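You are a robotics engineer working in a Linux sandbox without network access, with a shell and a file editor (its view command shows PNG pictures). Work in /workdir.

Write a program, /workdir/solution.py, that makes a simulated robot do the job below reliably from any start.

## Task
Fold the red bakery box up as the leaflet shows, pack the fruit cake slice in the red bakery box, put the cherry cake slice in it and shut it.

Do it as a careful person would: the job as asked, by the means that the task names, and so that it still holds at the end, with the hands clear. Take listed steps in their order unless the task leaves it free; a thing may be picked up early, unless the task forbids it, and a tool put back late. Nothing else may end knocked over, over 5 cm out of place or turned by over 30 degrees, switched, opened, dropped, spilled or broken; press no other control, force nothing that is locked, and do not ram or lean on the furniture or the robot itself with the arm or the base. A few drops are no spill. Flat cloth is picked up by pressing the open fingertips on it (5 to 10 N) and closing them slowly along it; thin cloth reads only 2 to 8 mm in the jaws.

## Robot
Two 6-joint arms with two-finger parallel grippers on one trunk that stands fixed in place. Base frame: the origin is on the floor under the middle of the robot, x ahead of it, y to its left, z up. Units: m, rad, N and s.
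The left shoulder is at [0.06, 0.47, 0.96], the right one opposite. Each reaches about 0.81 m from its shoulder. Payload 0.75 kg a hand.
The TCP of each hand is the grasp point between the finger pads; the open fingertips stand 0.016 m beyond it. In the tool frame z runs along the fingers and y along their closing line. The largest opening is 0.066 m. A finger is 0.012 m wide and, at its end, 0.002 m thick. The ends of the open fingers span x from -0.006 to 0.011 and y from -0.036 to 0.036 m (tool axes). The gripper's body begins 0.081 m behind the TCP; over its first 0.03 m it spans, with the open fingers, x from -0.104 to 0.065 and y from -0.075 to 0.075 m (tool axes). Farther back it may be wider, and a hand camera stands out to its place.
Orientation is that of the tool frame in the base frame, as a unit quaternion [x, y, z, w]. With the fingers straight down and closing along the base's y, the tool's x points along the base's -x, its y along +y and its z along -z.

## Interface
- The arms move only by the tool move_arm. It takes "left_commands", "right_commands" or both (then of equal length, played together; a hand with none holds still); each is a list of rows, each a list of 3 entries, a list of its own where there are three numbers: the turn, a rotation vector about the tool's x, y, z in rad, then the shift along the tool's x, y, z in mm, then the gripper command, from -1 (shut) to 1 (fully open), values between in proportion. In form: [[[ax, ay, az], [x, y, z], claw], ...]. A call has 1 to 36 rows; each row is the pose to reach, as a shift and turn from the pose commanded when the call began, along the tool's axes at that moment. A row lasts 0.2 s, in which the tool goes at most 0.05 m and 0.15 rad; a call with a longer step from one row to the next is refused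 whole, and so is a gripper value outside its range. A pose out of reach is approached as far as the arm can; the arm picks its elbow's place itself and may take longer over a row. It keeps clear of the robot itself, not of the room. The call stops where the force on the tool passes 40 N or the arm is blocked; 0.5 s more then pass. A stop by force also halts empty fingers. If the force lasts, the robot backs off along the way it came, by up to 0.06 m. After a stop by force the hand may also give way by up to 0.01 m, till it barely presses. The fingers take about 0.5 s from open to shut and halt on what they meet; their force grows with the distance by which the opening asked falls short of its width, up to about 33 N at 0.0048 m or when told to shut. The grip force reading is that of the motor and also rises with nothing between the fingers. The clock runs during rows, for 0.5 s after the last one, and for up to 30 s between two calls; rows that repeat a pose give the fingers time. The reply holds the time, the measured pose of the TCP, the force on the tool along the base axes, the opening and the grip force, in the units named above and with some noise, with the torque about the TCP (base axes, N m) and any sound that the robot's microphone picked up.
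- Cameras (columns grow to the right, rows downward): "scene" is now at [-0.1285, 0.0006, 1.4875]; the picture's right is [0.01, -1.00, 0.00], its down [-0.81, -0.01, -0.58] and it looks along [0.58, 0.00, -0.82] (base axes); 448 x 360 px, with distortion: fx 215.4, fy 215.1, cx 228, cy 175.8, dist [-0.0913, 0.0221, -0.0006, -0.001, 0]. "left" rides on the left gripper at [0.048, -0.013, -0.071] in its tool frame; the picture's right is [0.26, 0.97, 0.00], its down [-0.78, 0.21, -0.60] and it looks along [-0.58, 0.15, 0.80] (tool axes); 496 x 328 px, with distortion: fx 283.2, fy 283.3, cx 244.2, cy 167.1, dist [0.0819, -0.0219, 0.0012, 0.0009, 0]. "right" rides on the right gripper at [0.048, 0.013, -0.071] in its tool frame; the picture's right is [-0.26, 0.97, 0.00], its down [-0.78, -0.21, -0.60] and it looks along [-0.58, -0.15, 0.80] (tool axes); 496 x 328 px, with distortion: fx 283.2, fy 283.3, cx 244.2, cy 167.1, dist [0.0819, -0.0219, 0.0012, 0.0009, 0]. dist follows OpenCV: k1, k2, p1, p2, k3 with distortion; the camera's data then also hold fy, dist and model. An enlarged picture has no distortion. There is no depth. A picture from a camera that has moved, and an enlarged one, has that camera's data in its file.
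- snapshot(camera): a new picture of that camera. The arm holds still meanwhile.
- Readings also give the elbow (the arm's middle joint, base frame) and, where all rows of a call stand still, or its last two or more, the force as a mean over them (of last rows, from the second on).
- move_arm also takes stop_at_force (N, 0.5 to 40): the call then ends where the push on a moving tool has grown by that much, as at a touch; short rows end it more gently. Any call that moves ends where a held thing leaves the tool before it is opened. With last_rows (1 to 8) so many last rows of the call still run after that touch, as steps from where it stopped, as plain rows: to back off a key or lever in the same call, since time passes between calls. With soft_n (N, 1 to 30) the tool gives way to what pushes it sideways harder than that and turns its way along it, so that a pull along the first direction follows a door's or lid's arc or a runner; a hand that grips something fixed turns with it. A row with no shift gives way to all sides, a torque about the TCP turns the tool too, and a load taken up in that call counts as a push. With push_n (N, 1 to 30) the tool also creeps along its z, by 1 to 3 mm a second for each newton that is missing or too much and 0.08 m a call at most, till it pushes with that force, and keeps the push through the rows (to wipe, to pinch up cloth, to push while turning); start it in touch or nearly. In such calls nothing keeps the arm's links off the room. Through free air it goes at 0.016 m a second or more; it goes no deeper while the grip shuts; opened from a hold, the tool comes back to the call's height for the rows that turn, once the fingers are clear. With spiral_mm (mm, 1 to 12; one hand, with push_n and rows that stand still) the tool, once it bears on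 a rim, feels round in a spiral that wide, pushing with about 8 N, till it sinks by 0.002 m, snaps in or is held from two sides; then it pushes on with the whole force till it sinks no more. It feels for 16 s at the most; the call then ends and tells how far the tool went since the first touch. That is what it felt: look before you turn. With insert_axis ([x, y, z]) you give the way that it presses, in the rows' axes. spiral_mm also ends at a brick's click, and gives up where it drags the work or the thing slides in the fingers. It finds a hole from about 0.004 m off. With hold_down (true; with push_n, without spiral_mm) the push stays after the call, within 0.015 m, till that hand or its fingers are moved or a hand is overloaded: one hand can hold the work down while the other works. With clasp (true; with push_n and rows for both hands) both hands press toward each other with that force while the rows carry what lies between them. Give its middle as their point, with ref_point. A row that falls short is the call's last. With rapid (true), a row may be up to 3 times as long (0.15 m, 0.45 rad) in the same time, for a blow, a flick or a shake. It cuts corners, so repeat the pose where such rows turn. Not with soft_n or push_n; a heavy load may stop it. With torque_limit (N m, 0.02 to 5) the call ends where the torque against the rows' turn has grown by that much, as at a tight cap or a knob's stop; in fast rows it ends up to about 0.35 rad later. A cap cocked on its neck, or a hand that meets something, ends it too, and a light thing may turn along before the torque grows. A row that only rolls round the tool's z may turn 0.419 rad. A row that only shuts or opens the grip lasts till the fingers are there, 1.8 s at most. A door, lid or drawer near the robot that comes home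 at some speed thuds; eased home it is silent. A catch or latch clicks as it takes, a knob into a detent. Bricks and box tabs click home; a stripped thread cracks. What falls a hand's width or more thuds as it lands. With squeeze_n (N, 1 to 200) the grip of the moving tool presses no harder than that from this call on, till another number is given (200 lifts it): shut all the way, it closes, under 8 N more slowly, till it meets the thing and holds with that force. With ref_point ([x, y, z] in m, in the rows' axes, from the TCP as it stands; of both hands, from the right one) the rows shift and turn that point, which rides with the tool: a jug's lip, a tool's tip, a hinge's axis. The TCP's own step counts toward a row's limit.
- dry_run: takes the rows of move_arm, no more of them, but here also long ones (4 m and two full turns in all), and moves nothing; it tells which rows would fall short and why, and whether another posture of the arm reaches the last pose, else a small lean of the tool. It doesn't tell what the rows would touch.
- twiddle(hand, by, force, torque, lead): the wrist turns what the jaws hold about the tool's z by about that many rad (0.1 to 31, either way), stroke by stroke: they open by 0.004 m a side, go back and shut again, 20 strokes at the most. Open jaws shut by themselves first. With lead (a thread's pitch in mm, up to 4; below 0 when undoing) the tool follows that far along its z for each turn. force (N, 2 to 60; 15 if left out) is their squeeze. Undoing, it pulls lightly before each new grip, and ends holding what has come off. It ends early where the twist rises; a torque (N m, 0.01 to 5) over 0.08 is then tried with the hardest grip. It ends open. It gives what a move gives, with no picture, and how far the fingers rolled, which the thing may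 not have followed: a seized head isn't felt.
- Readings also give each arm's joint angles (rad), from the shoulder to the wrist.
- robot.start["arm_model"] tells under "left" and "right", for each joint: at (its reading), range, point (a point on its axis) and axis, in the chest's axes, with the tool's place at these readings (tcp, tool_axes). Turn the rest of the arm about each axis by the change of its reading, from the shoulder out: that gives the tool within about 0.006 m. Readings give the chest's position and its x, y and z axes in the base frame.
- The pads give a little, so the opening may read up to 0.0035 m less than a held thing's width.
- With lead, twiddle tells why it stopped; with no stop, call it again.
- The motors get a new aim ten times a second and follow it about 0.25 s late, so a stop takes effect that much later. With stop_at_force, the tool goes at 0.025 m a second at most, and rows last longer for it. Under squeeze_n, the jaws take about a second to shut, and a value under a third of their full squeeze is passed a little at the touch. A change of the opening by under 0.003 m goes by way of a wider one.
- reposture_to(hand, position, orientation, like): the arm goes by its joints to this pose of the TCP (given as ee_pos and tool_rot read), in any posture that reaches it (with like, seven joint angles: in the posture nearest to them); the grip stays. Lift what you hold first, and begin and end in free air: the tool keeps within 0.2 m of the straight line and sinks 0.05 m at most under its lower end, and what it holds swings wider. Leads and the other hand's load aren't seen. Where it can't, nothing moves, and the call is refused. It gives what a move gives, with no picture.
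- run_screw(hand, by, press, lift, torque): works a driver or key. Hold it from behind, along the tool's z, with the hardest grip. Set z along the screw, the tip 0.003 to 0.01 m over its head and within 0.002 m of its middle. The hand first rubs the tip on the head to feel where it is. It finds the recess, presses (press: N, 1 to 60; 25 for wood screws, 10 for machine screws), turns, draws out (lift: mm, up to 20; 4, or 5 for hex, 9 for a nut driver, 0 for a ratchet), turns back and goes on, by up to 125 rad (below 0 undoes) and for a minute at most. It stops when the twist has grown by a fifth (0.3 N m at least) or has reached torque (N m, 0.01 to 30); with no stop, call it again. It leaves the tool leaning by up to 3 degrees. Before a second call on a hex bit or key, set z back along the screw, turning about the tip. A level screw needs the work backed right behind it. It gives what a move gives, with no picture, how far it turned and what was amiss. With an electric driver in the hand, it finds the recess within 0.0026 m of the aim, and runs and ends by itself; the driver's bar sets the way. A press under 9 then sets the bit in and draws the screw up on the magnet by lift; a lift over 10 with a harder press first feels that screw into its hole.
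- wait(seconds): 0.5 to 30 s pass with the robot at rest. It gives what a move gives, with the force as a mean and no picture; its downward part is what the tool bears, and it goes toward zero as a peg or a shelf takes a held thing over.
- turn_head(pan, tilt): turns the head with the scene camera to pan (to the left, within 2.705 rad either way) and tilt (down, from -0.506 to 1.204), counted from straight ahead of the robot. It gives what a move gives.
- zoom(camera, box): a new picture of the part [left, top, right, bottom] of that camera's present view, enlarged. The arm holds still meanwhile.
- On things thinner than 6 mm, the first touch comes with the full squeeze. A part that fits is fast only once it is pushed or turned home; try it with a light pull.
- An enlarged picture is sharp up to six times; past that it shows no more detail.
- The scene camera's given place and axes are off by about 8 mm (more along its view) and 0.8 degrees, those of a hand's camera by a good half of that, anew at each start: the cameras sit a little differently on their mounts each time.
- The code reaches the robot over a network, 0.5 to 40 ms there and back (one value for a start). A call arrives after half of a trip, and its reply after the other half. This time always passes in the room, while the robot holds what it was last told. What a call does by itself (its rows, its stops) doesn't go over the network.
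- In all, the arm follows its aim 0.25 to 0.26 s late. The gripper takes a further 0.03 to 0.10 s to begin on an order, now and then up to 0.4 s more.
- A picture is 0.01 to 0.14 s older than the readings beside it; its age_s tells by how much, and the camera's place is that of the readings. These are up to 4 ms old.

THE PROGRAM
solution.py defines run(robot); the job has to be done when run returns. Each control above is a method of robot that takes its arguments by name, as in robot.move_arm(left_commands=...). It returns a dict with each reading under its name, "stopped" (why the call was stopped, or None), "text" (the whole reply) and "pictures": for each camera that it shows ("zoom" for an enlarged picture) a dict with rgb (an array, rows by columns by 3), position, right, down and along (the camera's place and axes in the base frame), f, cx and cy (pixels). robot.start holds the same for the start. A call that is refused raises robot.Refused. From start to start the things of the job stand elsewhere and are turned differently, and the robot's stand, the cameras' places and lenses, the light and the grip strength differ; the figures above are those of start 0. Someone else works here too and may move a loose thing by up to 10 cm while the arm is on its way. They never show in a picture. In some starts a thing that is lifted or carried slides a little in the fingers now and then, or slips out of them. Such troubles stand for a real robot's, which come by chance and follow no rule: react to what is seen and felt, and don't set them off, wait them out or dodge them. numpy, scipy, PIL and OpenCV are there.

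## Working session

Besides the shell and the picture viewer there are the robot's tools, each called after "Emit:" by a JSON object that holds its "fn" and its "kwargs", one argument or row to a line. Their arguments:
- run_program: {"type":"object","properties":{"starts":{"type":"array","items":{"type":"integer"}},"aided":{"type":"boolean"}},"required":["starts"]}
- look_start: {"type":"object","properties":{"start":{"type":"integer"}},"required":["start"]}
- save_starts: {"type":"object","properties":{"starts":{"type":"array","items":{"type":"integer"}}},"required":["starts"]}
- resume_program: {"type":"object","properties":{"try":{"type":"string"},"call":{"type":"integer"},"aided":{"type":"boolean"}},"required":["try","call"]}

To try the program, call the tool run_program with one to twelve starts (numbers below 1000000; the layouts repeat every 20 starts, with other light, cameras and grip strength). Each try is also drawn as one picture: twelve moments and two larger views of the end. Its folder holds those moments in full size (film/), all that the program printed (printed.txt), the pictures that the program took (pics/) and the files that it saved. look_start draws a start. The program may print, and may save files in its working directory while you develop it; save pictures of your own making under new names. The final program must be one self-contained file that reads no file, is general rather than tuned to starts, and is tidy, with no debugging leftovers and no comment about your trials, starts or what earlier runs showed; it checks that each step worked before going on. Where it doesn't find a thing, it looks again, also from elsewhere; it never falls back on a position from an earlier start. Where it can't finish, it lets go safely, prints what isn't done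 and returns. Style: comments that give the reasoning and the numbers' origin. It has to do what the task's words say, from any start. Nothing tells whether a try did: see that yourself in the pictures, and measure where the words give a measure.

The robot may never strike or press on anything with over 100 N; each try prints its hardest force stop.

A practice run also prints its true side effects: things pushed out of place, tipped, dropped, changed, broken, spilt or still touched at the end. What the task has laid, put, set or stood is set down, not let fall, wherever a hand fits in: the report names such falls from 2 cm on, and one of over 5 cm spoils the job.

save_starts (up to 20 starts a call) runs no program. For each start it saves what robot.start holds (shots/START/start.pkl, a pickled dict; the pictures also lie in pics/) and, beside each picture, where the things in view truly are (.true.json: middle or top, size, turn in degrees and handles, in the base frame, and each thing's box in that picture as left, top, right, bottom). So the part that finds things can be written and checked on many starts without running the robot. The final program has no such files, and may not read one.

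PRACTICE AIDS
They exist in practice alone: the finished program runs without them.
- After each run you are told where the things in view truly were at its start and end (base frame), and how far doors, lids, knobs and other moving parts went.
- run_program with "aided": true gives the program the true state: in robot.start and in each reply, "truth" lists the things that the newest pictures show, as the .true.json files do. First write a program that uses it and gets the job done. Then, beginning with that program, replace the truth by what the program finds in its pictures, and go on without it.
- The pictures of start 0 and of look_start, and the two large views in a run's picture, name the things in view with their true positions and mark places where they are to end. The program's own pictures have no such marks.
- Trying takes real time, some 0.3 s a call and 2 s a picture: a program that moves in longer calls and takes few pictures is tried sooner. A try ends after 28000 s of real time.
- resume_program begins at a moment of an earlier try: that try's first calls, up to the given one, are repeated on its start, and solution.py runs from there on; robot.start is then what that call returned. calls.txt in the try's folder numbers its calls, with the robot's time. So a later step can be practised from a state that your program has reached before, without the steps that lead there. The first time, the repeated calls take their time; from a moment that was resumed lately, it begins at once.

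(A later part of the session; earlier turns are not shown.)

```bash
cd /workdir; cat dev/plan.py dev/see.py
```

```text
from itertools import product, islice, repeat
from collections import namedtuple
from scipy.spatial.distance import cdist
Way=namedtuple('Way','p R claw F ang touch moved',defaults=(None,None,None,(),None))
UPV=np.array([0,0,1.])
def _halfplanes(poly):
    p=np.array(poly,float); e=np.roll(p,-1,0)-p; n=np.c_[e[:,1],-e[:,0]]/np.linalg.norm(e,axis=1)[:,None]
    n*=np.sign(((p-p.mean(0))*n).sum(1))[:,None]
    return n.T,(p*n).sum(1)
RIMS={n:_halfplanes(PANELS[n][3]) for n in NAMES}
_FR={}
def frames(ang):
    key=tuple(round(ang.get(n,0),1) for n in HINGES)
    if key not in _FR: _FR[key]=panel_frames(ang)
    return _FR[key]
def width(claw): return 33+33*claw
def claw_for(w): return w/33-1
_FS={}
def hand_spheres(claw):
    k=round(width(claw))
    if k not in _FS:
        S=np.vstack([finger_spheres(k),BODY]); S[:,:3]-=TIP; _FS[k]=S
    return _FS[k]
NF=len(finger_spheres(0))
def finger_points(w):
    u=np.arange(0,64,2.)
    return np.vstack([np.c_[x,s*(w/2+y),-u] for s in (1,-1) for x in (5+.2*u,-5-.35*u) for y in (.1*u,1.85+.42*u)])
SHUT=finger_points(0)
def on_panel(ang,name,x,y,z=0.):
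    R,t=frames(ang)[name]; return R@[x,y,z]+t
def touching(ang,name,x,y,R,pts=SHUT):
    """tip place at which the fingers just touch the outer face of a panel"""
    Q,t=frames(ang)[name]; q=pts@(Q.T@R).T+[x,y,0]; n,d=RIMS[name]; q=q[(q[:,:2]@n-d).max(1)<0]
    return Q@[x,y,-CARD/2-(q[:,2].max() if len(q) else 0)]+t
def orientations(tilts=(0,12,24,36,46),azs=range(0,360,30),rolls=range(0,360,30)):
    return [aim(a,t,r-a) for t in tilts for a in (azs if t else [0]) for r in rolls]
def tilt_of(R): return np.degrees(np.arccos(np.clip(-R[2,2],-1,1)))
HOME={'left':np.array([-.25,-.2,1.65,0,1.55,0]),'right':np.array([.25,-.2,1.65,0,1.55,0])}
KEY=np.array([(-2,54,-81,16),(-2,-54,-81,16),(0,0,-115,28),(-86,0,-108,20),(54,0,-78,19),(0,0,-175,28),(0,0,-40,12)],float)-[*TIP,0]
def outline(ang): return edge_points(ang,UPV*500)[0]
class Plans:
    def __init__(s,plans):
        groups={}
        for plan in plans: groups.setdefault(len(plan[1]),[]).append(plan)
        s.groups=[(g,np.array([[w.p for w in ways] for _,ways in g]),np.array([[w.R for w in ways] for _,ways in g])) for g in groups.values()]
class Option:
    def __init__(s,cost,h,ways,qs,keys): s.cost,s.h,s.ways,s.qs,s.keys,s.S,s.gap=cost,h,ways,qs,keys,None,99.
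def between(S,T): return (cdist(S[:,:3],T[:,:3])-S[:,3:]-T[:,3]).min()
class Planner:
    def __init__(s,world): s.w=world; s.blocks={}; s.table=None
    def spheres(s,h,q,claw,p=None,R=None):
        Rb,tb=s.w.box()
        if p is None:
            p,R=s.w.true(h,q); p=Rb.T@(p+R@TIP/1000-tb)*1000; R=Rb.T@R
        H=hand_spheres(claw); e=Rb.T@(SH[h]+Rz(q[0])@Ry(q[1])@[.06,0,.3]-tb)*1000; w=p-R[:,2]*216
        return np.vstack([np.c_[H[:,:3]@R.T+p,H[:,3]],np.c_[w+np.outer(np.linspace(.1,1,8),e-w),np.full(8,30.)]])
    def on_table(s,P): return -(P[:,:2]@s.table[0]-s.table[1]).max()
    def distance(s,name,P):
        (N,d),top,lean=s.blocks[name]; out=(P[:,:2]@N-d).max(1)+lean*P[:,2]; over=P[:,2]-top
        return np.hypot(np.maximum(out,0),np.maximum(over,0))+np.minimum(np.maximum(out,over),0)
    def room(s,pose,rim):
        """clearance of the card's outline with the box at that place"""
        P=rim@Rz(pose[2]).T+[*pose[:2],0]; high=P[P[:,2]>60]
        return min([s.distance(n,P).min() for n in s.blocks]+[high[:,0].min(initial=999)-195,s.on_table(pose[None])-70])
    def gap(s,S,ang,touch=(),moved=None,why=False):
        """least clearance (mm); fingers may touch what is named in touch"""
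        Rb,tb=s.w.box(); B=S[:,:3]@Rb.T+tb*1000; r=S[:,3]; G={}
        G['trunk']=(np.hypot(np.maximum(B[:,0]-180,0),np.maximum(B[:,2]-833,0))-r).min()-12
        G['table']=(S[NF:,2]-r[NF:]).min()
        if 'table' not in touch: G['table']=min(G['table'],(S[:NF,2]-r[:NF]).min()+6)
        elif s.table is not None and S[:NF,2].min()<10: G['edge']=s.on_table(B[:NF][S[:NF,2]<10])-5
        for name in s.blocks:
            k=NF if name in touch else 0; G[name]=(s.distance(name,B[k:]-UPV*TABLE*1000)-r[k:]).min()
        C=S[:,:3] if moved is None else (S[:,:3]-[*moved[:2],0])@Rz(moved[2])
        for n,(R,t) in frames(ang).items():
            if R[2,2]>.9999 and t[2]<2: continue
            q=(C-t)@R; N,d=RIMS[n]; g=np.hypot(np.maximum((q[:,:2]@N-d).max(1),0),q[:,2])-CARD/2-r
            G[n]=g[NF:].min() if n in touch else min(g[NF:].min(),g[:NF].min()+3)
        return min((v,k) for k,v in G.items()) if why else min(G.values())
    def options(s,hands,plans,eyes=1.):
        """plans: (cost, ways); returns those within an arm's reach, the best first"""
        out=[]; Rb,tb=s.w.box(); rim=outline(s.w.ang())[::4]
        for (group,P,R),h in product((plans if isinstance(plans,Plans) else Plans(plans)).groups,hands):
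            Q=s.w.roughly(h,tb+(P-R@TIP)@Rb.T/1000,Rb@R)
            ok=((Q>np.maximum(QLO+.12,[-9,-9,.5,-2.3,.25,-9]))&(Q<np.minimum(QHI-.12,[9,9,9,2.3,9,9]))).all((1,2))&(np.abs(np.diff(Q,axis=1)).max((1,2))<2.2)
            cost=np.array([c for c,_ in group])+4*np.maximum(0,.85-Q[...,2].min(1))+3*np.maximum(0,.6-Q[...,4].min(1))+.3*np.abs(Q[...,3]).max(1)+.12*np.abs(Q[...,5]).max(1)
            for i in np.flatnonzero(ok):
                if eyes and h in s.w.mount:
                    m=s.w.mount[h]; V=(rim-P[i,1])@R[i,1]+TIP-m['position']; z=V@m['along']; x,y=V@m['right']/z,V@m['down']/z
                    cost[i]+=eyes*2*np.exp(-(np.minimum(1,150/np.abs(z))*((z>30)&(np.abs(x)<.8)&(y>-.55)&(y<.25))).sum()/10)
                out.append(Option(cost[i],h,group[i][1],Q[i],KEY[:,:3]@R[i].transpose(0,2,1)+P[i][:,None]))
        return sorted(out,key=lambda o:o.cost)
    def clear(s,o):
        """whether an option keeps clear of the room and the box; a narrow passage adds to its cost"""
        if o.S is None:
            o.S=[]
            for w,q in zip(o.ways[::-1],o.qs[::-1]):
                o.S.insert(0,s.spheres(o.h,q,w.claw,w.p,w.R)); o.gap=min(o.gap,s.gap(o.S[0],w.ang,w.touch,w.moved))
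                if o.gap<3: break
            o.cost+=.25*max(0,14-o.gap)
        return o.gap>=3
    def best(s,A,keep=12):
        return sorted(islice(filter(s.clear,A),keep),key=lambda o:o.cost)
    def pair(s,A,B,together=False,least=8.,limit=7.):
        """the best two options of different hands that keep clear of each other; the second one stands still unless they move together"""
        best=None; crowd=lambda gap:.12*np.maximum(0,25-gap)
        for h in HANDS:
            others=[b for b in B if b.h!=h]
            if not others: continue
            keys=np.array([b.keys if together else b.keys[-1:] for b in others]); costs=np.array([b.cost for b in others])
            for a in A:
                if a.h!=h or a.cost+costs.min()>limit or not s.clear(a): continue
                J=np.flatnonzero(a.cost+costs<limit)
                if not len(J): continue
                rough=np.min([cdist(keys[J,k*together].reshape(-1,3),at).reshape(len(J),len(KEY),-1)-KEY[:,3:]-KEY[:,3] for k,at in enumerate(a.keys)],axis=(0,2,3))
                bound=np.where(rough>least+6,a.cost+costs[J]+crowd(rough-8),np.inf); tries=0
                for j in np.argsort(bound):
                    b=others[J[j]]
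                    if bound[j]>=limit or tries>12: break
                    if not s.clear(b): costs[J[j]]=np.inf; continue
                    tries+=1; gap=min(between(S,T) for S,T in zip(a.S,b.S if together else repeat(b.S[-1]))); cost=a.cost+b.cost+crowd(gap)
                    if gap>=least and cost<limit: best,limit,s.apart=(a,b),cost-.1,gap
        if not best: raise Stuck(f'no room for both hands ({len(A)}, {len(B)} options)')
        s.cost=limit; log2('pair cost %.1f gap %.0f'%(limit,s.apart),[(o.h,float(round(o.cost,1)),round(o.gap),describe(o.ways[1].R),o.ways[2].p.round().tolist()) for o in best],len(A),len(B))
        return best
    def line(s,h,qs):
        out=[qs[0]]
        for a,b in zip(qs,qs[1:]):
            (p,R),(p1,R1)=fk(h,a),fk(h,b); k=int(max(np.linalg.norm(p1-p)/.04,np.linalg.norm(rv(R1@R.T))/.135,np.abs(b-a).max()/.15))+1
            out+=[a+(b-a)*(i+1)/k for i in range(k)]
        return out
    def route(s,h,a,b,claws,other):
        ang=s.w.ang(); up=lambda q,d:q-np.array([0,d,0,0,0,0])
        def gap(q,claw):
            S=s.spheres(h,q,claw); return min(s.gap(S,ang),between(S,other)-5)
        ends=gap(a,claws[0]),gap(b,claws[1])
        if between(s.spheres(h,b,claws[1]),other)<6: return None
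        for via in ([],[up(b,.15)],[up(a,.15),up(b,.15)],[up(a,.3),up(b,.3)],[up(a,.5),up(b,.5)],[up(a,.2),HOME[h],up(b,.2)],[up(a,.5),HOME[h],up(b,.5)]):
            qs=s.line(h,[a]+via+[b]); n=len(qs)
            if all(min(gap(q,c) for c in set(claws))>min(20,ends[0]-2+4*i,ends[1]-2+4*(n-1-i)) for i,q in list(enumerate(qs))[1:-1]): return qs
def describe(R):
    az=np.degrees(np.arctan2(R[1,2],R[0,2])); t=tilt_of(R); M=aim(az,t).T@R
    return int(round(az)),int(round(t)),int(round(np.degrees(np.arctan2(M[1,0],M[0,0]))))
class Plan:
    """a picture redrawn as seen from above, true to scale at one height; columns run along the base's x, rows along its y (mm)"""
    def __init__(s,c,low,high,res,z=0.):
        s.c,s.low,s.res,s.z=c,np.array(low,float),res,z; s.eye=np.asarray(c['position'])*1000-[0,0,TABLE*1000]
        s.xy=np.stack(np.meshgrid(*[np.arange(a,b,res) for a,b in zip(low,high)]),-1); P=np.dstack([s.xy/1000,np.full(s.xy.shape[:2],TABLE+z/1000)])
        g=project(c,P).astype(np.float32); g[(P-c['position'])@np.asarray(c['along'])<.02]=-9
        rgb=cv2.remap(cv2.GaussianBlur(c['rgb'].astype(np.float32),(0,0),.6),g[...,0],g[...,1],cv2.INTER_LINEAR)+1
        k=(s.eye[2]-93)/(s.eye[2]-z); rgb[s.eye[0]+(s.xy[...,0]-s.eye[0])*k<186]=1
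        top=rgb.max(2); plain=(top<1.35*rgb.min(2))&(top>15); plain&=top>.7*np.percentile(top[plain],75) if plain.any() else False
        s.rgb=rgb/(np.median(rgb[plain],0) if plain.any() else np.percentile(top,90))
        r,g,b=s.rgb.transpose(2,0,1); s.level=s.rgb.max(2); s.tint=1-s.rgb.min(2)/s.level; s.hue=(g-b)/np.maximum(r-b,.02)
        s.red=(s.tint>.33)&(s.hue<.24)&(r>g)&(s.level>.25); s.dark=(s.level<.62)&(s.tint<.25)
    def pixels(s,P):
        """where points (mm, base x and y, height over the table) show"""
        return (s.eye[:2]+(P[...,:2]-s.eye[:2])*(s.eye[2]-s.z)/(s.eye[2]-P[...,2:])-s.low)/s.res
    def fill(s,polygons):
        m=np.zeros(s.red.shape,np.uint8)
        for P in polygons: cv2.fillConvexPoly(m,cv2.convexHull(np.round(s.pixels(P)*16).astype(np.int32)),1,shift=4)
        return m
    def disc(s,mm): k=2*int(round(mm/s.res))+1; return cv2.getStructuringElement(cv2.MORPH_ELLIPSE,(k,k))
    def grow(s,m,mm): return (cv2.dilate if mm>0 else cv2.erode)(m.astype(np.uint8),s.disc(abs(mm)))>0
    def match(s,evidence,polygons,near,turns,ring=12.):
        """the place (x, y, turn) where a shape covers most evidence and has least around it, and the share of the shape that is borne out"""
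        best=(-np.inf,); E=evidence.astype(np.float32)
        for turn in turns:
            px=[s.pixels(P@Rz(turn).T+[*near[:2],0]) for P in polygons]; low=np.floor(np.vstack(px).min(0)-ring/s.res-2); w,h=(np.vstack(px).max(0)-low+ring/s.res+3).astype(int)
            T=np.zeros((h,w),np.uint8)
            for p in px: cv2.fillConvexPoly(T,cv2.convexHull(np.round((p-low)*16).astype(np.int32)),1,shift=4)
            rim=s.grow(T,ring)&(T==0); padded=cv2.copyMakeBorder(E,h//2,h//2,w//2,w//2,cv2.BORDER_CONSTANT,value=0)
            score=cv2.matchTemplate(padded,(T-rim*min(1.5,T.sum()/rim.sum())).astype(np.float32),cv2.TM_CCORR); _,v,_,(i,j)=cv2.minMaxLoc(score)
            if v>best[0]:
                under=padded[j:j+h,i:i+w][T>0]; lift=(s.eye[2]-np.vstack(polygons)[:,2].mean())/(s.eye[2]-s.z)
                best=v,np.r_[near[:2]+([i-w//2,j-h//2]-low)*s.res*lift,turn],(under>0).mean(),(under<0).mean()
        return best[1:]
def card_polygons(ang):
    return [np.c_[PANELS[n][3],np.zeros(len(PANELS[n][3]))]@R.T+t for n,(R,t) in frames(ang).items()]
def cuboid(size,z): return [np.array(list(product((-.5,.5),(-.5,.5),(0,1))))*size+[0,0,z]]
BOARD=(130,190,10); SLICE=(100,48,20)
def placed(polygons,pose): return [P@Rz(pose[2]).T+[*pose[:2],0] for P in polygons]
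def search(V,evidence,polygons,near,span,step):
    pose,*_=V.match(evidence,polygons,near,near[2]+np.radians(np.arange(-span,span+1,step)))
    return V.match(evidence,polygons,pose,pose[2]+np.radians(np.linspace(-.7,.7,7)*step))
def see_box(V,ang,near,span):
    return search(V,V.red*1.-(~V.red&~V.dark),card_polygons(ang),near,span,6)
def see_board(V):
    warm=(V.tint>.25)&(V.hue>.24); grey=(V.tint<.15)&~V.dark
    return search(V,warm*1.-grey,cuboid(BOARD,0),np.array([500,-150,0.]),90,10)
def hull(V,mask): return cv2.approxPolyDP(cv2.convexHull(V.xy[mask].astype(np.float32)),3,True)[:,0].astype(float)
def part_with(mask,seed):
    n,lab=cv2.connectedComponents(mask.astype(np.uint8))
    return lab==np.bincount(lab[seed&mask]).argmax()
def see_table(V,known):
    return hull(V,part_with(V.grow(V.grow((V.tint<.15)&(V.level>.72)|V.grow(known,8)&~V.dark,-32),32),known))
def see_leaflet(V,known):
    printed=V.grow(V.grow(V.red&~V.grow(known,14),-4),4)
    if printed.sum()*V.res**2<800: return None
    paper=V.grow(V.grow((V.level>1.22)&(V.tint<.3)|(V.rgb[...,2]>1.08*V.rgb[...,0])&(V.level>1),-4),4)&V.grow(printed,70)&~V.grow(known,8)
    return hull(V,part_with(V.grow(printed,70),printed)&(paper|V.grow(printed,25)))
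```

```bash
cd /workdir; cat dev/steps.py dev/debug.py dev/e1.py dev/fake.py dev/off.py dev/res.py dev/last.sh
```

```text
SPRING=28.
def family(name): return (name,)+tuple(m for n in HINGES if PANELS[n][0]==name for m in family(n))
def bent(ang,name,a): return {**ang,'top':a/2,'inner':a/2} if name=='inner' else {**ang,name:a}
def push_plans(name,xy,states,rest,touch=()):
    """the fingertip pushes on the outer face of an upright panel"""
    def W(R,a,back=0.,out=0.): return Way(touching(a,name,*xy,R)-frames(a)[name][0][:,2]*back-R[:,2]*out,R,-1,None,a,(name,)+touch)
    for R in orientations((0,12,22,30,37,44)):
        lean=[frames(a)[name][0][:,2]@R[:,2] for a in (states[0],states[-1])]
        if lean[0]>-.8 and lean[1]>-.45:
            yield 2*max(0,.2-lean[1])+tilt_of(R)/40,[W(R,states[0],14,60),W(R,states[0],12)]+[W(R,a) for a in states]+[W(R,rest,8),W(R,rest,12,55)]
def pinch_plans(name,xy,inward,states,slants,open_mm=30.,touch=()):
    """the fingers pinch a panel at xy and turn with it through the given states"""
    g=claw_for(open_mm)
    for slant in slants:
        for flip in (1,-1):
            T=frame(Rz(np.radians(slant))@[*inward,0],[0,0,flip])
            def W(a,claw,out=0.): R=frames(a)[name][0]@T; return Way(on_panel(a,name,*xy)-R[:,2]*out,R,claw,None,a,(name,)+touch)
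            yield abs(slant)/40,[W(states[0],g,65),W(states[0],g)]+[W(a,-1) for a in states]+[W(states[-1],g),W(states[-1],g,50)]
def hold_plans(spots,states,walls=()):
    """shut fingers press on the floor of the box, or the jaws take one of its walls"""
    for R in orientations():
        z=CARD-(SHUT@R.T)[:,2].min()
        for cost,(x,y) in spots:
            p=np.array([x,y,z]); yield cost+tilt_of(R)/40,[Way(p-R[:,2]*out,R,-1,None,states[0],('table',)) for out in (70,12)]+[Way(p,R,-1,None,a,('table',)) for a in states]
    for cost,ways in wall_grips(states[0],walls): yield cost,ways+[ways[2]._replace(ang=a) for a in states[1:]]
def wall_grips(ang,walls):
    for name,along,slant,flip in product(walls,(0,-25,25,-50,50),range(-40,41,10),(1,-1)):
        p,n=(np.array([along,-70.6,29]),[0,flip,0]) if name=='front' else (np.array([76.5*(1 if name=='sideR' else -1),along,27]),[flip,0,0])
        R=frame(-UPV,n)@Ry(np.radians(slant)); g=claw_for(36); touch=(name,'top','inner','fearL','fearR') if name=='front' else (name,)
        yield .1+abs(slant)/40+abs(along)/150,[Way(p-R[:,2]*65,R,g,None,ang,touch),Way(p,R,g,None,ang,touch),Way(p,R,-1,None,ang,touch)]
def standing(ang): return tuple(n for n in SIDES if ang[n]>70)+('front',)*int(ang['inner']>80)
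SIDES=('sideR','sideL')
def roll_plans(ang,xs=(0,)):
    """one finger rolls the inner wall over and down while the other backs the front wall from outside"""
    rel=ang['top']+ang['inner']; st=lambda f,r:{**bent(ang,'inner',r),'front':f}; touch=('table','front','top','inner','fearL','fearR')
    for x in xs:
        for slant in (-30,-20,-10,0,10,20,30):
            for flip in (1,-1):
                def W(a,lean,w=None,back=0.,up=0.,push=0.):
                    R=Rx(np.radians(lean))@Ry(-np.radians(slant))@frame([0,0,-1],[0,flip,0]); y=R[:,1]*flip; L=on_panel(a,'inner',x,-176,-CARD/2)+[0,-back,up]
                    w=(L[1]+75.5)/y[1] if w is None else w
                    return Way(L-y*w/2,R,claw_for(w),-UPV*push,a,touch)
                a0=st(ang['front'],rel); end=st(90,180)
                yield abs(slant)/30+abs(x)/30,[W(a0,20,54,22,50),W(a0,20,54,*((18,0) if ang['front']+rel<120 else (0,18))),W(st(80,rel+10),20,54,2),W(st(90,max(65,rel+18)),20,54,push=2),W(st(90,max(100,rel+24)),20,push=5),W(st(90,125),18,push=6),W(st(90,145),12,push=6),W(st(90,162),3,push=6),W(end,0,push=4),W(end,0,30,-10),W(end,0,30,-10,55)]
def span(a,b,n): return [{k:a.get(k,0)+(b.get(k,0)-a.get(k,0))*t for k in {*a,*b}} for t in np.linspace(0,1,n)]
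BASE_SPOTS=[(0,(0,0)),(.2,(35,0)),(.2,(-35,0)),(.2,(0,35)),(.2,(0,-35))]+[(.4,(x,y)) for x in (-38,38) for y in (-38,38)]
def bear(s,opts,press):
    F={o.h:press for o in opts}; s.press=press
    for k in range(3):
        s.follow({o.h:[o.ways[2]._replace(F=-UPV*F[o.h])] for o in opts})
        for o in opts: tr(s,f'held {F[o.h]:.0f}',o.h)
        short={h:press-s.r[h+'_ft_force'][2] for h in F}
        if max(short.values())<3: break
        F={h:F[h]+np.clip(short[h]*1.2,-5,10) for h in F}
    for o in opts: s.touched(o.h,CARD)
    return F
def move_plans(ang,goal):
    """the box is led by a standing wall; while it is flat, a fingertip slides it"""
    def along(w,t,turn): return w._replace(p=Rz(goal[2]*t)@w.p+[*goal[:2]*t,0],R=Rz(turn*t)@w.R,moved=goal*t)
    for cost,ways in wall_grips(ang,standing(ang)):
        yield cost,ways+[along(ways[2],t,goal[2]) for t in (.33,.67,1)]+[along(w,1,goal[2]) for w in ways[1::-1]]
    if not standing(ang):
        for cost,ways in hold_plans([(0,(0,30)),(.2,(0,0))],[ang]):
            yield cost,ways+[along(ways[2],t,0) for t in (.33,.67,1)]+[along(w,1,0) for w in ways[1::-1]]
def relative(pose,to): return np.r_[Rz(-pose[2])[:2,:2]@(to[:2]-pose[:2]),to[2]-pose[2]]
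def move_box(s,a):
    let_go(s); h=a.h; W=a.ways; s.travel({h:(s.solve(h,W[0].p,W[0].R,a.qs[0]),W[0].claw),OTHER[h]:(HOME[OTHER[h]],1)}); s.look(h); s.follow({h:W[1:2]})
    if W[2].touch[0]=='table': F=-UPV*bear(s,[a],15)[h]+unit(W[5].p-W[2].p)*5
    else: s.grip(h,-1); F=UPV*0
    p0,R0_=s.pose(h); s.follow({h:[w._replace(F=F) for w in W[3:6]]},step=12,turn=.08); tr(s,f'led {W[5].p}',h); p1,R1=s.pose(h); s.follow({h:W[6:]})
    turn=rv(R1@R0_.T)[2]*(W[2].touch[0]!='table'); x=s.w.x
    x[:2]+=(Rz(x[2])@(p1-Rz(turn)@p0))[:2]; x[2]+=turn; s.w.shake(6,.05); s.goal.clear(); find_box(s); s.look(h); tr(s,f'moved {x[:2]} {np.degrees(x[2]):.0f}')
def scene_plan(s,half=85):
    c=s.zoom_scene([0,50,20],half)
    return c,Plan(s.w.scene(c),s.w.x[:2]-360,s.w.x[:2]+420,2.5)
def find_box(s,span=24):
    c,V=scene_plan(s); pose,seen,missing=see_box(V,s.w.ang(),s.w.x[:3],span); d=relative(s.w.x[:3],pose); log('box off',d*[1,1,57.3],round(seen,2),round(missing,2))
    if np.linalg.norm(d*[1,1,150])>8: s.w.x[:3]=pose; s.w.shake(6,.03); s.goal.clear()
    s.fit('scene',c,reaches=(8,5,3,3))
def let_go(s):
    if s.holder:
        o=s.holder; s.holder=None; s.follow({o.h:[o.ways[2],o.ways[1],o.ways[0]]})
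def places(s,ideal,rims):
    """places for the box with a free way to them, the nearest to the ideal one first"""
    P=s.plan; here=s.w.x[:3].copy(); now=outline(s.w.ang())[::2]; least=min(5,P.room(here,now)-3); tried=[]
    grid=np.array(list(product(range(310,480,10),range(0,240,10),np.radians(np.arange(-20,61,6)) if standing(s.w.ang()) else [here[2]])))
    for pose in grid[np.argsort(np.linalg.norm((grid-[*ideal[:2],np.radians(ideal[2])])*[1,1,150],axis=1))]:
        if all(np.linalg.norm((pose-p)*[1,1,150])>24 for p in tried) and P.room(pose,rims)>10 and all(P.room(here+(pose-here)*t,now)>least for t in (.2,.4,.6,.8)):
            tried.append(pose); yield pose
def arrange(s,choose,states,ideal,good=3.):
    """choose() gives the hands' parts and their cost; the box is moved first where that is clearly better"""
    P=s.plan; rims=np.vstack([outline(a)[::2] for a in states])
    def rate(pose):
        here=s.w.x[:3].copy(); s.w.x[:3]=pose
        try: return choose()
        except Stuck: return np.inf,None
        finally: s.w.x[:3]=here
    for attempt in range(4):
        here=s.w.x[:3].copy(); cost,parts=rate(here) if P.room(here,rims)>3 or len(states)<2 else (np.inf,None); best=cost-.7,None
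        if cost<good+attempt: return parts
        for pose in islice(places(s,ideal,rims),12):
            c=rate(pose)[0]
            if c<best[0]:
                lead=P.best(P.options(HANDS,move_plans(s.w.ang(),relative(here,pose)),.5))
                if lead: best=c,lead[0],pose
            if best[0]<good-.3 and best[1]: break
        if not best[1]: break
        log('arrange %.1f -> %.1f'%(cost,best[0]),best[2]*[1,1,57.3],best[1].h,round(best[1].cost,1)); move_box(s,best[1]); parts=None
    parts=parts or rate(s.w.x[:3].copy())[1]
    if not parts: raise Stuck('no place for the box at which both hands reach it')
    return parts
def prepare(s,plans,ideal,press=15.,spots=BASE_SPOTS,hands=HANDS,walls=None,good=3.):
    """chooses the working hand and the holding one, holds the box down and brings the worker to its first waypoint"""
    P=s.plan; plans=list(plans); st=[x.ang for x in plans[0][1]]; st=[st[0],st[len(st)//2],st[-3],st[-1]]; walls=standing(st[0]) if walls is None else walls
    plans=Plans(plans); holds=Plans(hold_plans(spots,st,walls)); here=s.w.x[:3].copy()
    def choose():
        A=P.options(hands,plans); B=P.options({OTHER[a.h] for a in A},holds,0); o=s.holder
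        if o and np.array_equal(s.w.x[:3],here) and (o.ways[2].touch[0] in walls or any(np.abs(o.ways[2].p[:2]-x).max()<1 for _,x in spots)):
            B=P.options([o.h],[(-1.,o.ways[:2]+[o.ways[2]._replace(ang=x) for x in st])],0)+B
        pair=P.pair(A,B); return P.cost,pair
    a,b=arrange(s,choose,st,ideal,good); o=s.holder; log('do',[(o.h,float(round(o.cost,1)),round(o.gap),describe(o.ways[1].R),o.ways[2].p.round().tolist()) for o in (a,b)],round(P.cost,1))
    if o and b.ways[1] is o.ways[1]: s.ready(a)
    else: let_go(s); s.ready(a,b); s.look(a.h); s.look(b.h)
    if s.holder is None or s.press==0:
        if b.ways[2].touch[0]=='table': s.follow({b.h:[b.ways[1]]}); bear(s,[b],press)
        else: s.follow({b.h:[b.ways[1]]}); s.grip(b.h,-1); s.follow({b.h:[b.ways[2]._replace(F=-UPV*8)]}); s.press=8; tr(s,'pinched',b.h)
        s.holder=b; s.w.shake(3,.02)
    s.look(a.h)
    return a
def done(s,a):
    for n,v in a.ways[-1].ang.items():
        if v!=a.ways[0].ang[n]: s.w.expect(n,v,12.)
    s.w.shake(5,.03); sync(s); s.look(a.h,reaches=(25,15,8,5,3,3))
def do(s,a,i,j,**k):
    ok=s.follow({a.h:a.ways[i:j]},**k); tr(s,f'{i}:{j} aim {a.ways[i:j][-1].p}',a.h); return ok
def shift_box(s,v): s.w.x[:2]+=(Rz(s.w.x[2])@v)[:2]
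def land(s,h,way):
    free=s.r[h+'_ft_force'][2]
    for k in range(1,6):
        s.follow({h:[way._replace(p=way.p-UPV*1.8*k)]},step=5)
        if s.r[h+'_ft_force'][2]>max(free,3)+3: break
    s.touched(h,0,way.claw)
def simple(s,plans,**k):
    a=prepare(s,plans,**k); do(s,a,1,2); do(s,a,2,-2); do(s,a,-2,None); done(s,a)
def fold(s,name,top):
    a=s.w.ang(); return span(a,{**a,name:top},6),{**a,name:top-SPRING}
def survey(s):
    def views(h,spot):
        for R in orientations((0,15,30)):
            m=s.w.mount[h]; ray=R@unit(m['along']-.15*m['down'])
            if ray[2]<-.75: p=np.array([*spot,0])-ray*230-R@(m['position']-TIP); yield tilt_of(R)/30,[Way(p,R,1,None,s.w.ang())]*3
    for k,spots in enumerate((((20,90),(0,-70)),((60,-20),(-60,-30)))):
        A,B=s.plan.pair(*[s.plan.options([h],views(h,x),0) for h,x in zip(HANDS,spots)],True,40)
        s.ready(A,B)
        for h in HANDS: s.look(h,reaches=(35,25,15,8,5,3,3) if k==0 else (15,8,5,3,3),mount=k==0)
    s.look('scene',reaches=(20,12,8,5,3,3))
def see_room(s,c):
    V=Plan(s.w.scene(c),(200,-520),(860,640),4.); board=see_board(V)[0]; P=s.plan
    known=V.fill(placed(card_polygons(s.w.ang()),s.w.x[:3])+placed(cuboid((*BOARD[:2],30),0),board))>0
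    P.table=_halfplanes(see_table(V,known)); leaflet=see_leaflet(V,known); s.board=board
    flat=lambda size:_halfplanes(placed(cuboid(size,0),board)[0][[0,2,6,4],:2])
    P.blocks={'board':(flat(BOARD),10,0),'slices':(flat((108,146,0)),30,0)}
    if leaflet is not None: P.blocks['leaflet']=(_halfplanes(leaflet),300,.25)
DBG={'views':[],'n':0,'f':open('log.txt','w'),'states':{},'t':{}}
np.set_printoptions(precision=1)
def log(*a): print(*a,file=DBG['f'],flush=True)
def log2(*a): pass
def true_angles(r):
    d={t['name']:t for t in r.get('truth') or []}
    return {n:d['red bakery box '+v]['now'] for n,v in TRUE.items() if 'red bakery box '+v in d},d.get('red bakery box')
def changed(a):
    old=DBG.setdefault('seen',{}); new={k:v for k,v in a.items() if abs(v-old.get(k,0))>1.4}; old.update(new)
    return ' '.join(f'{k}={v:.0f}' for k,v in new.items())
def tr(s,tag='',h=None):
    a,b=true_angles(s.r); b=f"<{b['centre'][0]*1000:.0f} {b['centre'][1]*1000:.0f} {b['yaw']:.0f} t{b['tilt']}>" if b else ''; same=b==DBG.get('b'); DBG['b']=b
    log(f'#{s.calls}',tag,changed(a),'' if same else b,f"{s.pose(h)[0]} F{np.round(s.r[h+'_ft_force']).astype(int)} w{s.r[h+'_grip_width']*1000:.1f}" if h else '')
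def snap(s):
    DBG['states'][s.calls]=pickle.dumps({k:v for k,v in s.__dict__.items() if k not in('robot','r','w','plan')}|{'holder':s.holder and (s.holder.cost,s.holder.h,[tuple(x) for x in s.holder.ways]),'w':s.w.__dict__,'room':(s.plan.blocks,s.plan.table)})
_took,_fit=Rig.took,Rig.fit
def _took2(s,r): _took(s,r); snap(s)
def _picture(s,r,name):
    s.calls+=1; snap(s)
    if 'truth' in r: s.r['truth']=r['truth']
    return r['pictures'][name]
def _fit2(s,name,c,**k):
    DBG['n']+=1; q=s.q.get(name); DBG['views'].append((s.calls,name,c,q,s.w.x.copy(),s.w.P.copy(),s.r.get('truth'),dict(s.w.mount))); info=_fit(s,name,c,**k); snap(s)
    cv2.imwrite(f"v{s.calls:03d}_{name}.jpg",draw(s.w.camera(name,c,q),s.w.ang())[...,::-1]); return info
Rig.took,Rig.picture,Rig.fit=_took2,_picture,_fit2
def save_state(s):
    pickle.dump(DBG['views'],open('views.pkl','wb')); pickle.dump(DBG['states'],open('states.pkl','wb'))
class Timed:
    def __init__(s,r): s.r=r; s.start=r.start; s.Refused=r.Refused
    def __getattr__(s,n):
        def f(**k):
            t=time.time(); o=getattr(s.r,n)(**k); e=DBG['t'].setdefault(n,[0,0]); e[0]+=1; e[1]+=round(time.time()-t); return o
        return f
def resumed(robot):
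    import base64
    d=pickle.loads(base64.b64decode(RESUME)); w=World.__new__(World); w.__dict__.update(d.pop('w')); s=Rig.__new__(Rig); s.plan=Planner(w); room=d.pop('room',None); s.__dict__.update(d); s.holder=s.holder and Option(*s.holder[:2],[Way(*x) for x in s.holder[2]],None,None); s.w=w; s.robot=robot; s.r=robot.start
    if 'left_ee_pos' not in s.r: s.took(robot.wait(seconds=.5))
    if room: s.plan.blocks,s.plan.table=room
    else: see_room(s,s.snapshot('scene'))
    return s
def shot(s,tag,at=(0,0,20),k=45): cv2.imwrite(f's_{tag}.jpg',s.zoom_scene(at,k)['rgb'][...,::-1])
def sync(s):
    a,b=true_angles(s.r)
    for n,v in a.items(): s.w.expect(n,v,1.)
def run(robot):
    t0=time.time(); robot=Timed(robot); s=resumed(robot) if 'RESUME' in globals() else begin(robot)
    try: test(s)
    except Exception: import traceback; log(traceback.format_exc()[-400:])
    finally: save_state(s); log(round(time.time()-t0),s.r['time_s'],DBG['t'])
def need(s,n,v):
    a=true_angles(s.r)[0].get(n)
    if a is not None and a<v: raise Stuck(f'{n} {a}')
def test(s):
    sync(s); lock_front(s); shot(s,'locked'); s.look('scene'); tr(s,'end'); need(s,'inner',80)
    for n in ('bearR','bearL'): fold_ear(s,n)
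exec(open('/workdir/dev/off.py').read())
import base64
class FakeRobot:
    def __init__(s,n=0):
        s.start=pickle.load(open(f'/workdir/shots/{n}/start.pkl','rb')); s.t=0
    def wait(s,seconds): s.t+=seconds; return None
def tr(*a): pass
def sync(s): pass
def shot(*a,**k): pass
class Fake(Rig):
    def took(s,r): pass
    def jump(s,h,q): s.q[h]=s.aimq[h]=q
    def play(s,paths,still=None,**k):
        s.last={}; s.robot.t+=.7+.2*max(map(len,paths.values()))
        for h,p in paths.items():
            s.q[h]=s.aimq[h]=p[-1][0]; s.claw[h]=p[-1][1]; s.load[h]=p[-1][2]; s.r[h+'_ft_force']=[0,0,-p[-1][2][2]]; s.r[h+'_grip_width']=(width(p[-1][1])+bool(still))/1000
        return True
    def grip(s,h,claw,**k): s.claw[h]=claw
    def look(s,*a,**k): s.robot.t+=.3
    def touched(s,*a): pass
def fake(x,y,yaw,n=0,**ang):
    r=FakeRobot(n); w=World(x,y,np.radians(yaw)); s=Fake(r,w)
    for h in HANDS: s.calibrate(h,r.start['pictures'][h],r.start); s.jump(h,HOME[h])
    for k,v in ang.items(): w.expect(k,v)
    return s
exec(open('/tmp/lay.py').read())
def find_box(s,*a): pass
def layout(n):
    t=LAY[n]['red bakery box']; s=fake(t['centre'][0]*1000,t['centre'][1]*1000,t['yaw'],n); c=s.robot.start['pictures']['scene']
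    b=see_box(Plan(c,(200,-520),(860,640),4.),{},np.array([420,100,0.]),180)[0]; s.w.x[17:19]=s.w.x[:2]-b[:2]; see_room(s,c)
    return s
import os; os.chdir('/tmp')
exec(''.join(open('/workdir/dev/%s.py'%n).read() for n in ('base','model','shape','core','plan','see','steps','fold')))
def log(*a): print(*a)
def log2(*a): pass
import sys,pickle,base64,glob
d=glob.glob(f'/workdir/runs/{int(sys.argv[1]):03d}_*')[0]
open('/workdir/dev/resume.py','w').write('RESUME=%r\n'%base64.b64encode(pickle.load(open(d+'/states.pkl','rb'))[int(sys.argv[2])]))
print(d, [l for l in open(d+'/calls.txt') if l.split()[0]==sys.argv[2]])
d=$(ls -dt /workdir/runs/* | head -1); echo $d; sed -e 's/  */ /g' -e 's/\[ /[/g' -e 's/ \]/]/g' -e 's/\.0\([],]\)/\1/g' $d/log.txt | cut -c1-${1:-200}; tail -4 $d/printed.txt | cut -c1-200; date
```

```bash
cd /workdir; cat dev/fold.py; cat /tmp/map.py /tmp/all.py; ls runs 2>/dev/null | tail -3; ls
```

```text
IDEAL={'sideR':(395,125,25),'sideL':(405,100,18),'fear':(380,105,4),'inner':(380,100,4),'bear':(370,80,0),'flap':(370,80,0)}
EDGE={'sideR':((127.8,0),(-1,0)),'sideL':((-127.8,0),(1,0)),'inner':((0,-181.2),(0,1)),'flap':((0,307),(0,-1))}
def leaning(d,lean,slant,flip):
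    """tool whose fingers close along d, its top leaning towards d; also the direction from the rear finger to the leading one"""
    c,s=np.cos(np.radians(lean)),np.sin(np.radians(lean)); ahead=d*c-UPV*s
    return frame(-d*s-UPV*c,ahead*flip)@Ry(np.radians(slant)),ahead
def lift_plans(ang,name,rise,later,alongs=(0,-18,18,-42,42)):
    """rise: states while the pad carries the edge; later: (state, distance of the fingertip from the edge, opening, lean)"""
    xy,d=EDGE[name]; d=np.array([*d,0.]); touch=('table','top','front')*(name=='inner')+('table',)+family(name)
    for along in alongs:
        for slant in (0,-8,8,-16,16):
            for flip,(more,aside) in product((1,-1),((0,0),(12,0),(24,0))+((0,14),(14,14))*(slant!=0)):
                def W(a,sink=0.,w=50.,part=0.,back=0.,up=0.,floor=False):
                    R,ahead=leaning(d,-8-more*part,slant+np.sign(slant)*aside*part,flip); sink-=3*(name=='inner' and abs(along)>24); p=on_panel(a,name,*(xy+d[:2]*sink+np.abs(d[1::-1])*along),-CARD/2)
                    if floor: p[2]=0
                    return Way(p+ahead*w/2-d*back+UPV*(up+5*abs(R[2,0])),R,claw_for(w),None,a,touch)
                yield abs(slant)/10+abs(along)/50+(more+aside)/40,([W(ang,back=8,up=60,floor=True),W(ang,back=7,up=10,floor=True),W(ang,back=4,floor=True),W(ang,floor=True)]
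                    +[W(a) for a in rise]+[W(*x) for x in later]+[W(*later[-1],back=8),W(*later[-1],back=10,up=45)])
def lift(s,name,rise,later,peak,N=4.,dwell=6,hands=HANDS,walls=None):
    ang=s.w.ang(); d=np.array([*EDGE[name][1],0.])
    a=prepare(s,lift_plans(ang,name,rise,later),IDEAL[name],17.,[(c+abs(y)/60,d[:2]*x+d[1::-1]*y) for c,x in ((.4,55),(0,30),(0,0),(.1,-30)) for y in (0,30,-30)],hands,walls)
    W=a.ways; h=a.h; claw=W[2].claw; n=4+len(rise)
    do(s,a,1,2); s.look(h); w0=s.r[h+'_grip_width']*1000; land(s,h,W[2]); p=s.pose(h)[0]; q=s.q[h]; s.sunk=.004; slide=d*((W[3].p-p)@d+4)
    for k in range(3):
        s.creep(h,q,[(slide*t,d*N*u,claw) for t,u in ((.5,0),(1,.3),(1,.7),(1,1),(1,1))[3*(k>0):]],1); tr(s,f'slid {W[3].p}',h)
        if s.r[h+'_grip_width']*1000-w0>.7: break
        slide=slide+d*2.5
    s.creep(h,q,[(slide+w.p-W[3].p,d*N,claw) for w in W[4:n]],-1); tr(s,f'rose {W[n-1].p}',h)
    s.goal[h]=s.pose(h)
    if s.r[h+'_grip_width']*1000-w0<.3 and ang[name]<15 and name.startswith('side'): s.follow({h:[W[0]._replace(p=s.pose(h)[0]+UPV*30)]}); return done(s,a)
    do(s,a,n,n+peak+1); s.took(s.robot.wait(seconds=dwell)); tr(s,'dwelt',h); do(s,a,n+peak+1,None); done(s,a)
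def raise_side(s,n,hands=HANDS):
    for k in range(6):
        a=s.w.ang(); st=lambda v:{**a,n:v}
        lift(s,n,[st(v) for v in (9,19,30,42) if v>a[n]] or [a],[(st(60),10,48,.3),(st(80),16,42,.6),(st(100),16,36,.8),(st(122),14,30,1),(st(146),12,30,1),(st(120),14,30,1),(st(95),16,36,1),(st(74),16,40,1)],4,hands=hands,walls=())
        if s.w.ang()[n]>72: return
def fold_ear(s,n,top=138):
    a=s.w.ang(); st=span(a,{**a,n:top},7); xy=(108 if n[-1]=='R' else -108,-109 if n[0]=='f' else 109)
    o=prepare(s,push_plans(n,xy,st,{**a,n:70}),IDEAL[n[:4]])
    do(s,o,1,2); do(s,o,2,-2); s.took(s.robot.wait(seconds=5)); tr(s,'dwelt',o.h); s.follow({o.h:o.ways[5:-3][::-1]+o.ways[-2:]}); done(s,o); tr(s,n)
def raise_front(s,tries=2):
    for k in range(tries):
        a=s.w.ang(); st=lambda f,r:{**bent(a,'inner',r),'front':f}
        lift(s,'inner',[st(f,f*.6) for f in (4,9,15,22) if f>a['front']] or [a],[(st(38,20),6,50,.3),(st(60,28),12,50,.6),(st(85,36),14,46,1),(st(92,65),14,40,1),(st(92,100),14,34,1),(st(88,70),14,40,1),(st(70,55),14,44,1),(st(48,46),14,44,1)],4,N=3)
        if s.w.ang()['front']>35: return
def lock_front(s):
    a=prepare(s,roll_plans(s.w.ang(),(-35,35)),IDEAL['inner']); h=a.h; home=a.ways[8]._replace(claw=-1); heard=len(s.sounds)
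    do(s,a,1,2); do(s,a,2,8); s.grip(h,-1); tr(s,'squeezed',h)
    for k in range(5):
        s.follow({h:[home._replace(R=Rx(np.radians(lean))@home.R) for lean in (7,7,7,-4,-4)]}); tr(s,'rocked',h)
        if s.r[h+'_grip_width']<.0105: break
    s.follow({h:[home]}); s.follow({h:a.ways[-2:-1]}); do(s,a,-1,None); done(s,a)
def raise_back(s):
    a=s.w.ang(); st=lambda b,l,f:{**a,'back':b,'lid':l,'flap':f}
    lift(s,'flap',[st(4,3,4),st(9,6,10)],[(st(16,10,18),0,50,.3),(st(26,14,24),0,50,.6),(st(40,16,26),2,50,1),(st(58,14,22),8,50,1),(st(76,12,15),20,50,1),(st(91,16,5),40,50,1),(st(70,12,2),40,50,1),(st(50,10,0),30,50,1)],5,N=3,dwell=4)
def twist_plans(ang,name):
    if name=='flap':
        for x in (0,-25,25):
            st=span(ang,{**ang,'back':22,'flap':112-ang['lid']},5); st+=span(st[-1],{**ang,'back':40,'flap':48},3)[1:]
            for cost,ways in pinch_plans(name,(x,291),(0,-1),st,(0,-15,15,-30,30),36): yield cost+abs(x)/60,ways
    else:
        k=1 if name[-1]=='R' else -1
        for back in (ang['back'],80):
            st=span(ang,{**ang,'back':back,name:128},6); st+=span(st[-1],{**ang,name:64},3)[1:]
            for cost,ways in pinch_plans(name,(103*k,230),(0,-1),st,(0,-10*k,-20*k,-30*k),36,('lid','flap')): yield cost,ways
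def clamp_plans(ang,name,reach=29.):
    """the jaws straddle a crease from outside and shut it like a book"""
    _,pt,ax,_=PANELS[name]; ax=np.array([*ax,0.]); out=np.cross(UPV,ax); wing=name!='flap'
    for along,slant,(back,lid),flip in product((205,185) if wing else (0,-25,25),(25,38,50,65) if wing else (90,70,110),((ang['back'],ang['lid']),(85,ang['lid'])) if wing else ((90,20),(90,35)),(1,-1)):
        def W(a,w=None,away=0.,push=0.,turn=None):
            F,t=frames(a)['lid']; half=np.radians(180-a[name])/2; inward=F@(UPV*np.sin(half)-out*np.cos(half)); across=F@(UPV*np.cos(half)+out*np.sin(half))
            hinge=F@([0,-1,0] if wing else ax); apex=on_panel(a,'lid',*((pt[0],along) if wing else (along,pt[1])))
            z=hinge*np.cos(np.radians(slant))+inward*np.sin(np.radians(slant)); R=frame(z,across*flip); gap=2*reach*np.sin(half)+CARD*np.cos(half)
            p=apex+inward*(reach*np.cos(half)-CARD/2*np.sin(half)-5*np.cos(np.radians(slant)))
            w=gap if w is None else w
            if turn is not None: p=p-across*gap/2+turn[:,1]*flip*w/2; R=turn
            return Way(p-R[:,2]*away,R,claw_for(w),None,a,(name,'lid','flap'))
        at=lambda v:{**ang,'back':back,'lid':lid,name:v}; rest={**ang,name:96}; first=at(ang[name])
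        if wing: ways=[W(ang,64,70),W(ang,64),W(ang)]; last=[W(rest,62),W(rest,64,60)]
        else:
            R=W(first).R; ways=[W(ang,64,60,turn=R),W(ang,64,4,turn=R),W(span(ang,first,3)[1],64,turn=R),W(first,64,turn=R),W(first)]
            last=[W({**rest,'back':75},64,turn=R),W(rest,64,turn=R),W(rest,64,55,turn=R)]
        yield abs(slant-(38 if wing else 90))/50,ways+[W(at(v)) for v in (100,125,150)]+[W(at(172),0),W(at(140)),W(at(105),60)]+last
def fold_on_lid(s,n):
    if s.w.ang()[n]<35:
        a=prepare(s,twist_plans(s.w.ang(),n),IDEAL['flap']); do(s,a,1,2); s.look(a.h); s.grip(a.h,-1); tr(s,'pinched',a.h); do(s,a,2,-4); do(s,a,-4,-2); do(s,a,-2,None); done(s,a)
    a=prepare(s,clamp_plans(s.w.ang(),n),IDEAL['flap']); k=[w.claw for w in a.ways].index(-1); do(s,a,1,2); s.look(a.h); do(s,a,2,k-2); do(s,a,k-2,k+1)
    s.took(s.robot.wait(seconds=4 if n=='flap' else 1)); tr(s,'dwelt',a.h); do(s,a,k+1,None); done(s,a)
def shut_plans(ang):
    st=span(ang,{**ang,'back':90,'lid':15},4)+[{**ang,'back':90,'lid':v} for v in (30,44,57)]; end=[{**ang,'back':90,'lid':v} for v in (68,80,91)]
    for R,x in product(orientations((30,40,50),range(210,331,15)),(0,-20,20)):
        def W(a,back=0.,out=0.): return Way(touching(a,'lid',x,238,R)-frames(a)['lid'][0][:,2]*back-R[:,2]*out,R,-1,None,a,('lid','flap'))
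        yield abs(tilt_of(R)-42)/30+abs(R[0,2])+abs(x)/50,[W(ang,14,55),W(ang,12)]+[W(a) for a in st+end]+[W(end[-1],8),W(end[-1],40,20)]
import sys
exec(open('/workdir/dev/fake.py').read())
def log(*a): pass
class Done(Exception): pass
def arrange(s,choose,*a):
    c,(a,b)=choose(); raise Done('%s%.1f%s%s'%(a.h[0],c,b.ways[2].touch[0][-1],describe(a.ways[1].R) if len(sys.argv)>2 else ''))
def T(f,*a,**after):
    try: f(s,*a)
    except Done as e: out.append(str(e))
    except Stuck as e: out.append('-%s-'%str(e).split('(')[1].split(',')[0])
    for n,v in after.items(): s.w.expect(n,v)
for x,y,yaw in eval(sys.argv[1]):
        t0=time.time(); s=layout(0); s.w.x[:3]=x,y,np.radians(yaw); out=[]
        for n in SIDES+('fearR','fearL','front','top','inner'): s.w.expect(n,90)
        for n in ('bearR','bearL'): s.w.expect(n,80)
        T(raise_back,back=52,lid=10)
        for n in ('wingR','wingL','flap'): T(fold_on_lid,n,**{n:50 if n=='flap' else 65}); T(fold_on_lid,n,**{n:96})
        T(lambda s:arrange(s,lambda:(lambda A:(A[0].cost,(A[0],A[0])))(s.plan.best(s.plan.options(HANDS,shut_plans(s.w.ang()))))))
        print(x,y,yaw,*out,round(time.time()-t0),flush=True)
import sys
exec(open('/workdir/dev/fake.py').read())
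out=[]
def log(*a):
    if a[0].startswith('arrange'): out.append('>(%d,%d,%d)%s'%(*a[1],a[2][0]))
    if a[0]=='do': out.append('%s%.1f'%(a[1][0][0][0],a[2]))
for n in map(int,sys.argv[1:]):
    out.clear(); t0=time.time(); s=layout(n)
    try:
        for x in SIDES[::1 if s.w.x[2]>.3 else -1]: raise_side(s,x); s.w.expect(x,80)
        for x in ('fearR','fearL'): fold_ear(s,x); s.w.expect(x,79)
        raise_front(s); lock_front(s)
        for x in SIDES+('fearR','fearL'): s.w.expect(x,90)
        for x in ('bearR','bearL'): fold_ear(s,x); s.w.expect(x,79)
    except Stuck as e: out.append(str(e))
    print(n,*out,'|',round(time.time()-t0),round(s.robot.t),flush=True)
049_start0
050_start0
051_start0
dev
pics
runs
shots
solution.py
start0
```

```bash
cd /workdir; ls runs/051_start0 runs/051_start0/film | head -80; sed -n '160,185p' runs/051_start0/calls.txt | cut -c1-160; sh dev/last.sh 160 | tail -40
```

```text
runs/051_start0:
calls.txt
film
film.png
log.txt
pics
printed.txt
s_locked.jpg
solution.py
states.pkl
v134_right.jpg
v135_left.jpg
v139_right.jpg
v143_right.jpg
v150_right.jpg
v152_scene.jpg
v155_left.jpg
v156_right.jpg
v160_left.jpg
v165_left.jpg
v167_left.jpg
v172_left.jpg
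views.pkl

runs/051_start0/film:
00_227s.png
01_227s.png
02_239s.png
03_239s.png
04_254s.png
05_254s.png
06_268s.png
07_268s.png
08_283s.png
09_283s.png
10_283s.png
11_283s.png
160 257.6 s snapshot
161 258.8 s move_arm
162 260.8 s move_arm
163 266.4 s wait
164 268.3 s move_arm
165 268.3 s snapshot
166 272.1 s move_arm
167 272.1 s snapshot
168 273.3 s move_arm
169 275.7 s move_arm
170 281.2 s wait
171 283.2 s move_arm
172 283.2 s snapshot
/workdir/runs/051_start0
do [('right', 1.8, 19, (63, 22, 64), [-35, -77, 81]), ('left', 0.8, 21, (-90, 10, -180), [76, 25, 27])] 2.5
#138 pinched sideR=89 sideL=81 fearR=87 bearR=-3 front=49 top=45 inner=2 <380 104 6 t0> [76.4 24. 24.4] F[6 -4 11] w1.8
#140 1:2 aim [-35. -149. 81.8] [-35.4 -148.8 80.9] F[2 2 6] w53.8
#141 2:8 aim [-35. -63.9 11.8] sideL=91 fearR=90 front=90 top=98 inner=60 <381 107 5 t0> [-33.9 -57.3 20.1] F[-5 -11 8] w24.1
#142 squeezed inner=63 [-33.7 -58. 20.] F[-4 -7 11] w20.1
#144 centred fearL=90 <380 106 6 t0> [-33.8 -59.4 20.5] F[-4 -9 8] w20.0
#145 rock 6 top=76 inner=93 [-34.1 -62.9 21.4] F[8 21 0] w14.4
#146 rock -4 sideL=88 fearL=91 top=71 inner=100 <380 105 6 t0> [-33.4 -63.7 21.] F[-7 -16 13] w13.2
#147 rock 7 fearL=90 inner=108 <380 106 6 t0> [-33.7 -65. 20.] F[11 23 1] w9.2
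#148 rock 0 top=80 inner=100 <380 104 6 t0> [-33.8 -67.3 19.5] F[-9 -18 13] w8.6
SOUND heard: click, click
#149 -2:None aim [-35. -70.7 63.7] [-34.8 -68.7 66.4] F[1 0 -8] w30.6
#152 end 
do [('left', 0.8, 20, (-90, 12, -30), [92, 108, 33]), ('right', 0.8, 20, (90, 10, 180), [-76, -25, 27])] 1.5
#159 pinched <381 106 6 t0> [-75.2 -22.3 28.7] F[8 17 9] w2.2
#161 1:2 aim [103.7 107.6 33.1] [102.6 108.5 31.] F[-11 7 4] w0.0
#162 2:-2 aim [41.8 50.3 32.9] sideR=92 bearR=142 <380 106 6 t0> [41.6 52.3 29.7] F[-11 11 4] w0.0
#163 dwelt <380 105 6 t0> [41.7 51. 29.6] F[-7 7 4] w0.0
#165 bearR bearR=83 
do [('left', 1.4, 22, (-120, 37, -90), [-102, 109, 33]), ('right', -0.7, 20, (90, 10, 180), [-76, -25, 27])] 0.7
#168 1:2 aim [-114.4 108.9 32.4] <380 104 6 t0> [-115.6 108.6 31.] F[-7 6 7] w0.0
#169 2:-2 aim [-48.1 45.2 33.5] bearL=136 [-47.2 45.9 32.2] F[-7 7 6] w0.0
#170 dwelt [-46.5 44.4 32.1] F[-4 4 5] w0.0
#172 bearL bearL=79 
199 283.2 {'move_arm': [26, 146], 'snapshot': [11, 13], 'zoom': [2, 2], 'wait': [2, 35]}
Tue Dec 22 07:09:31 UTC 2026
```

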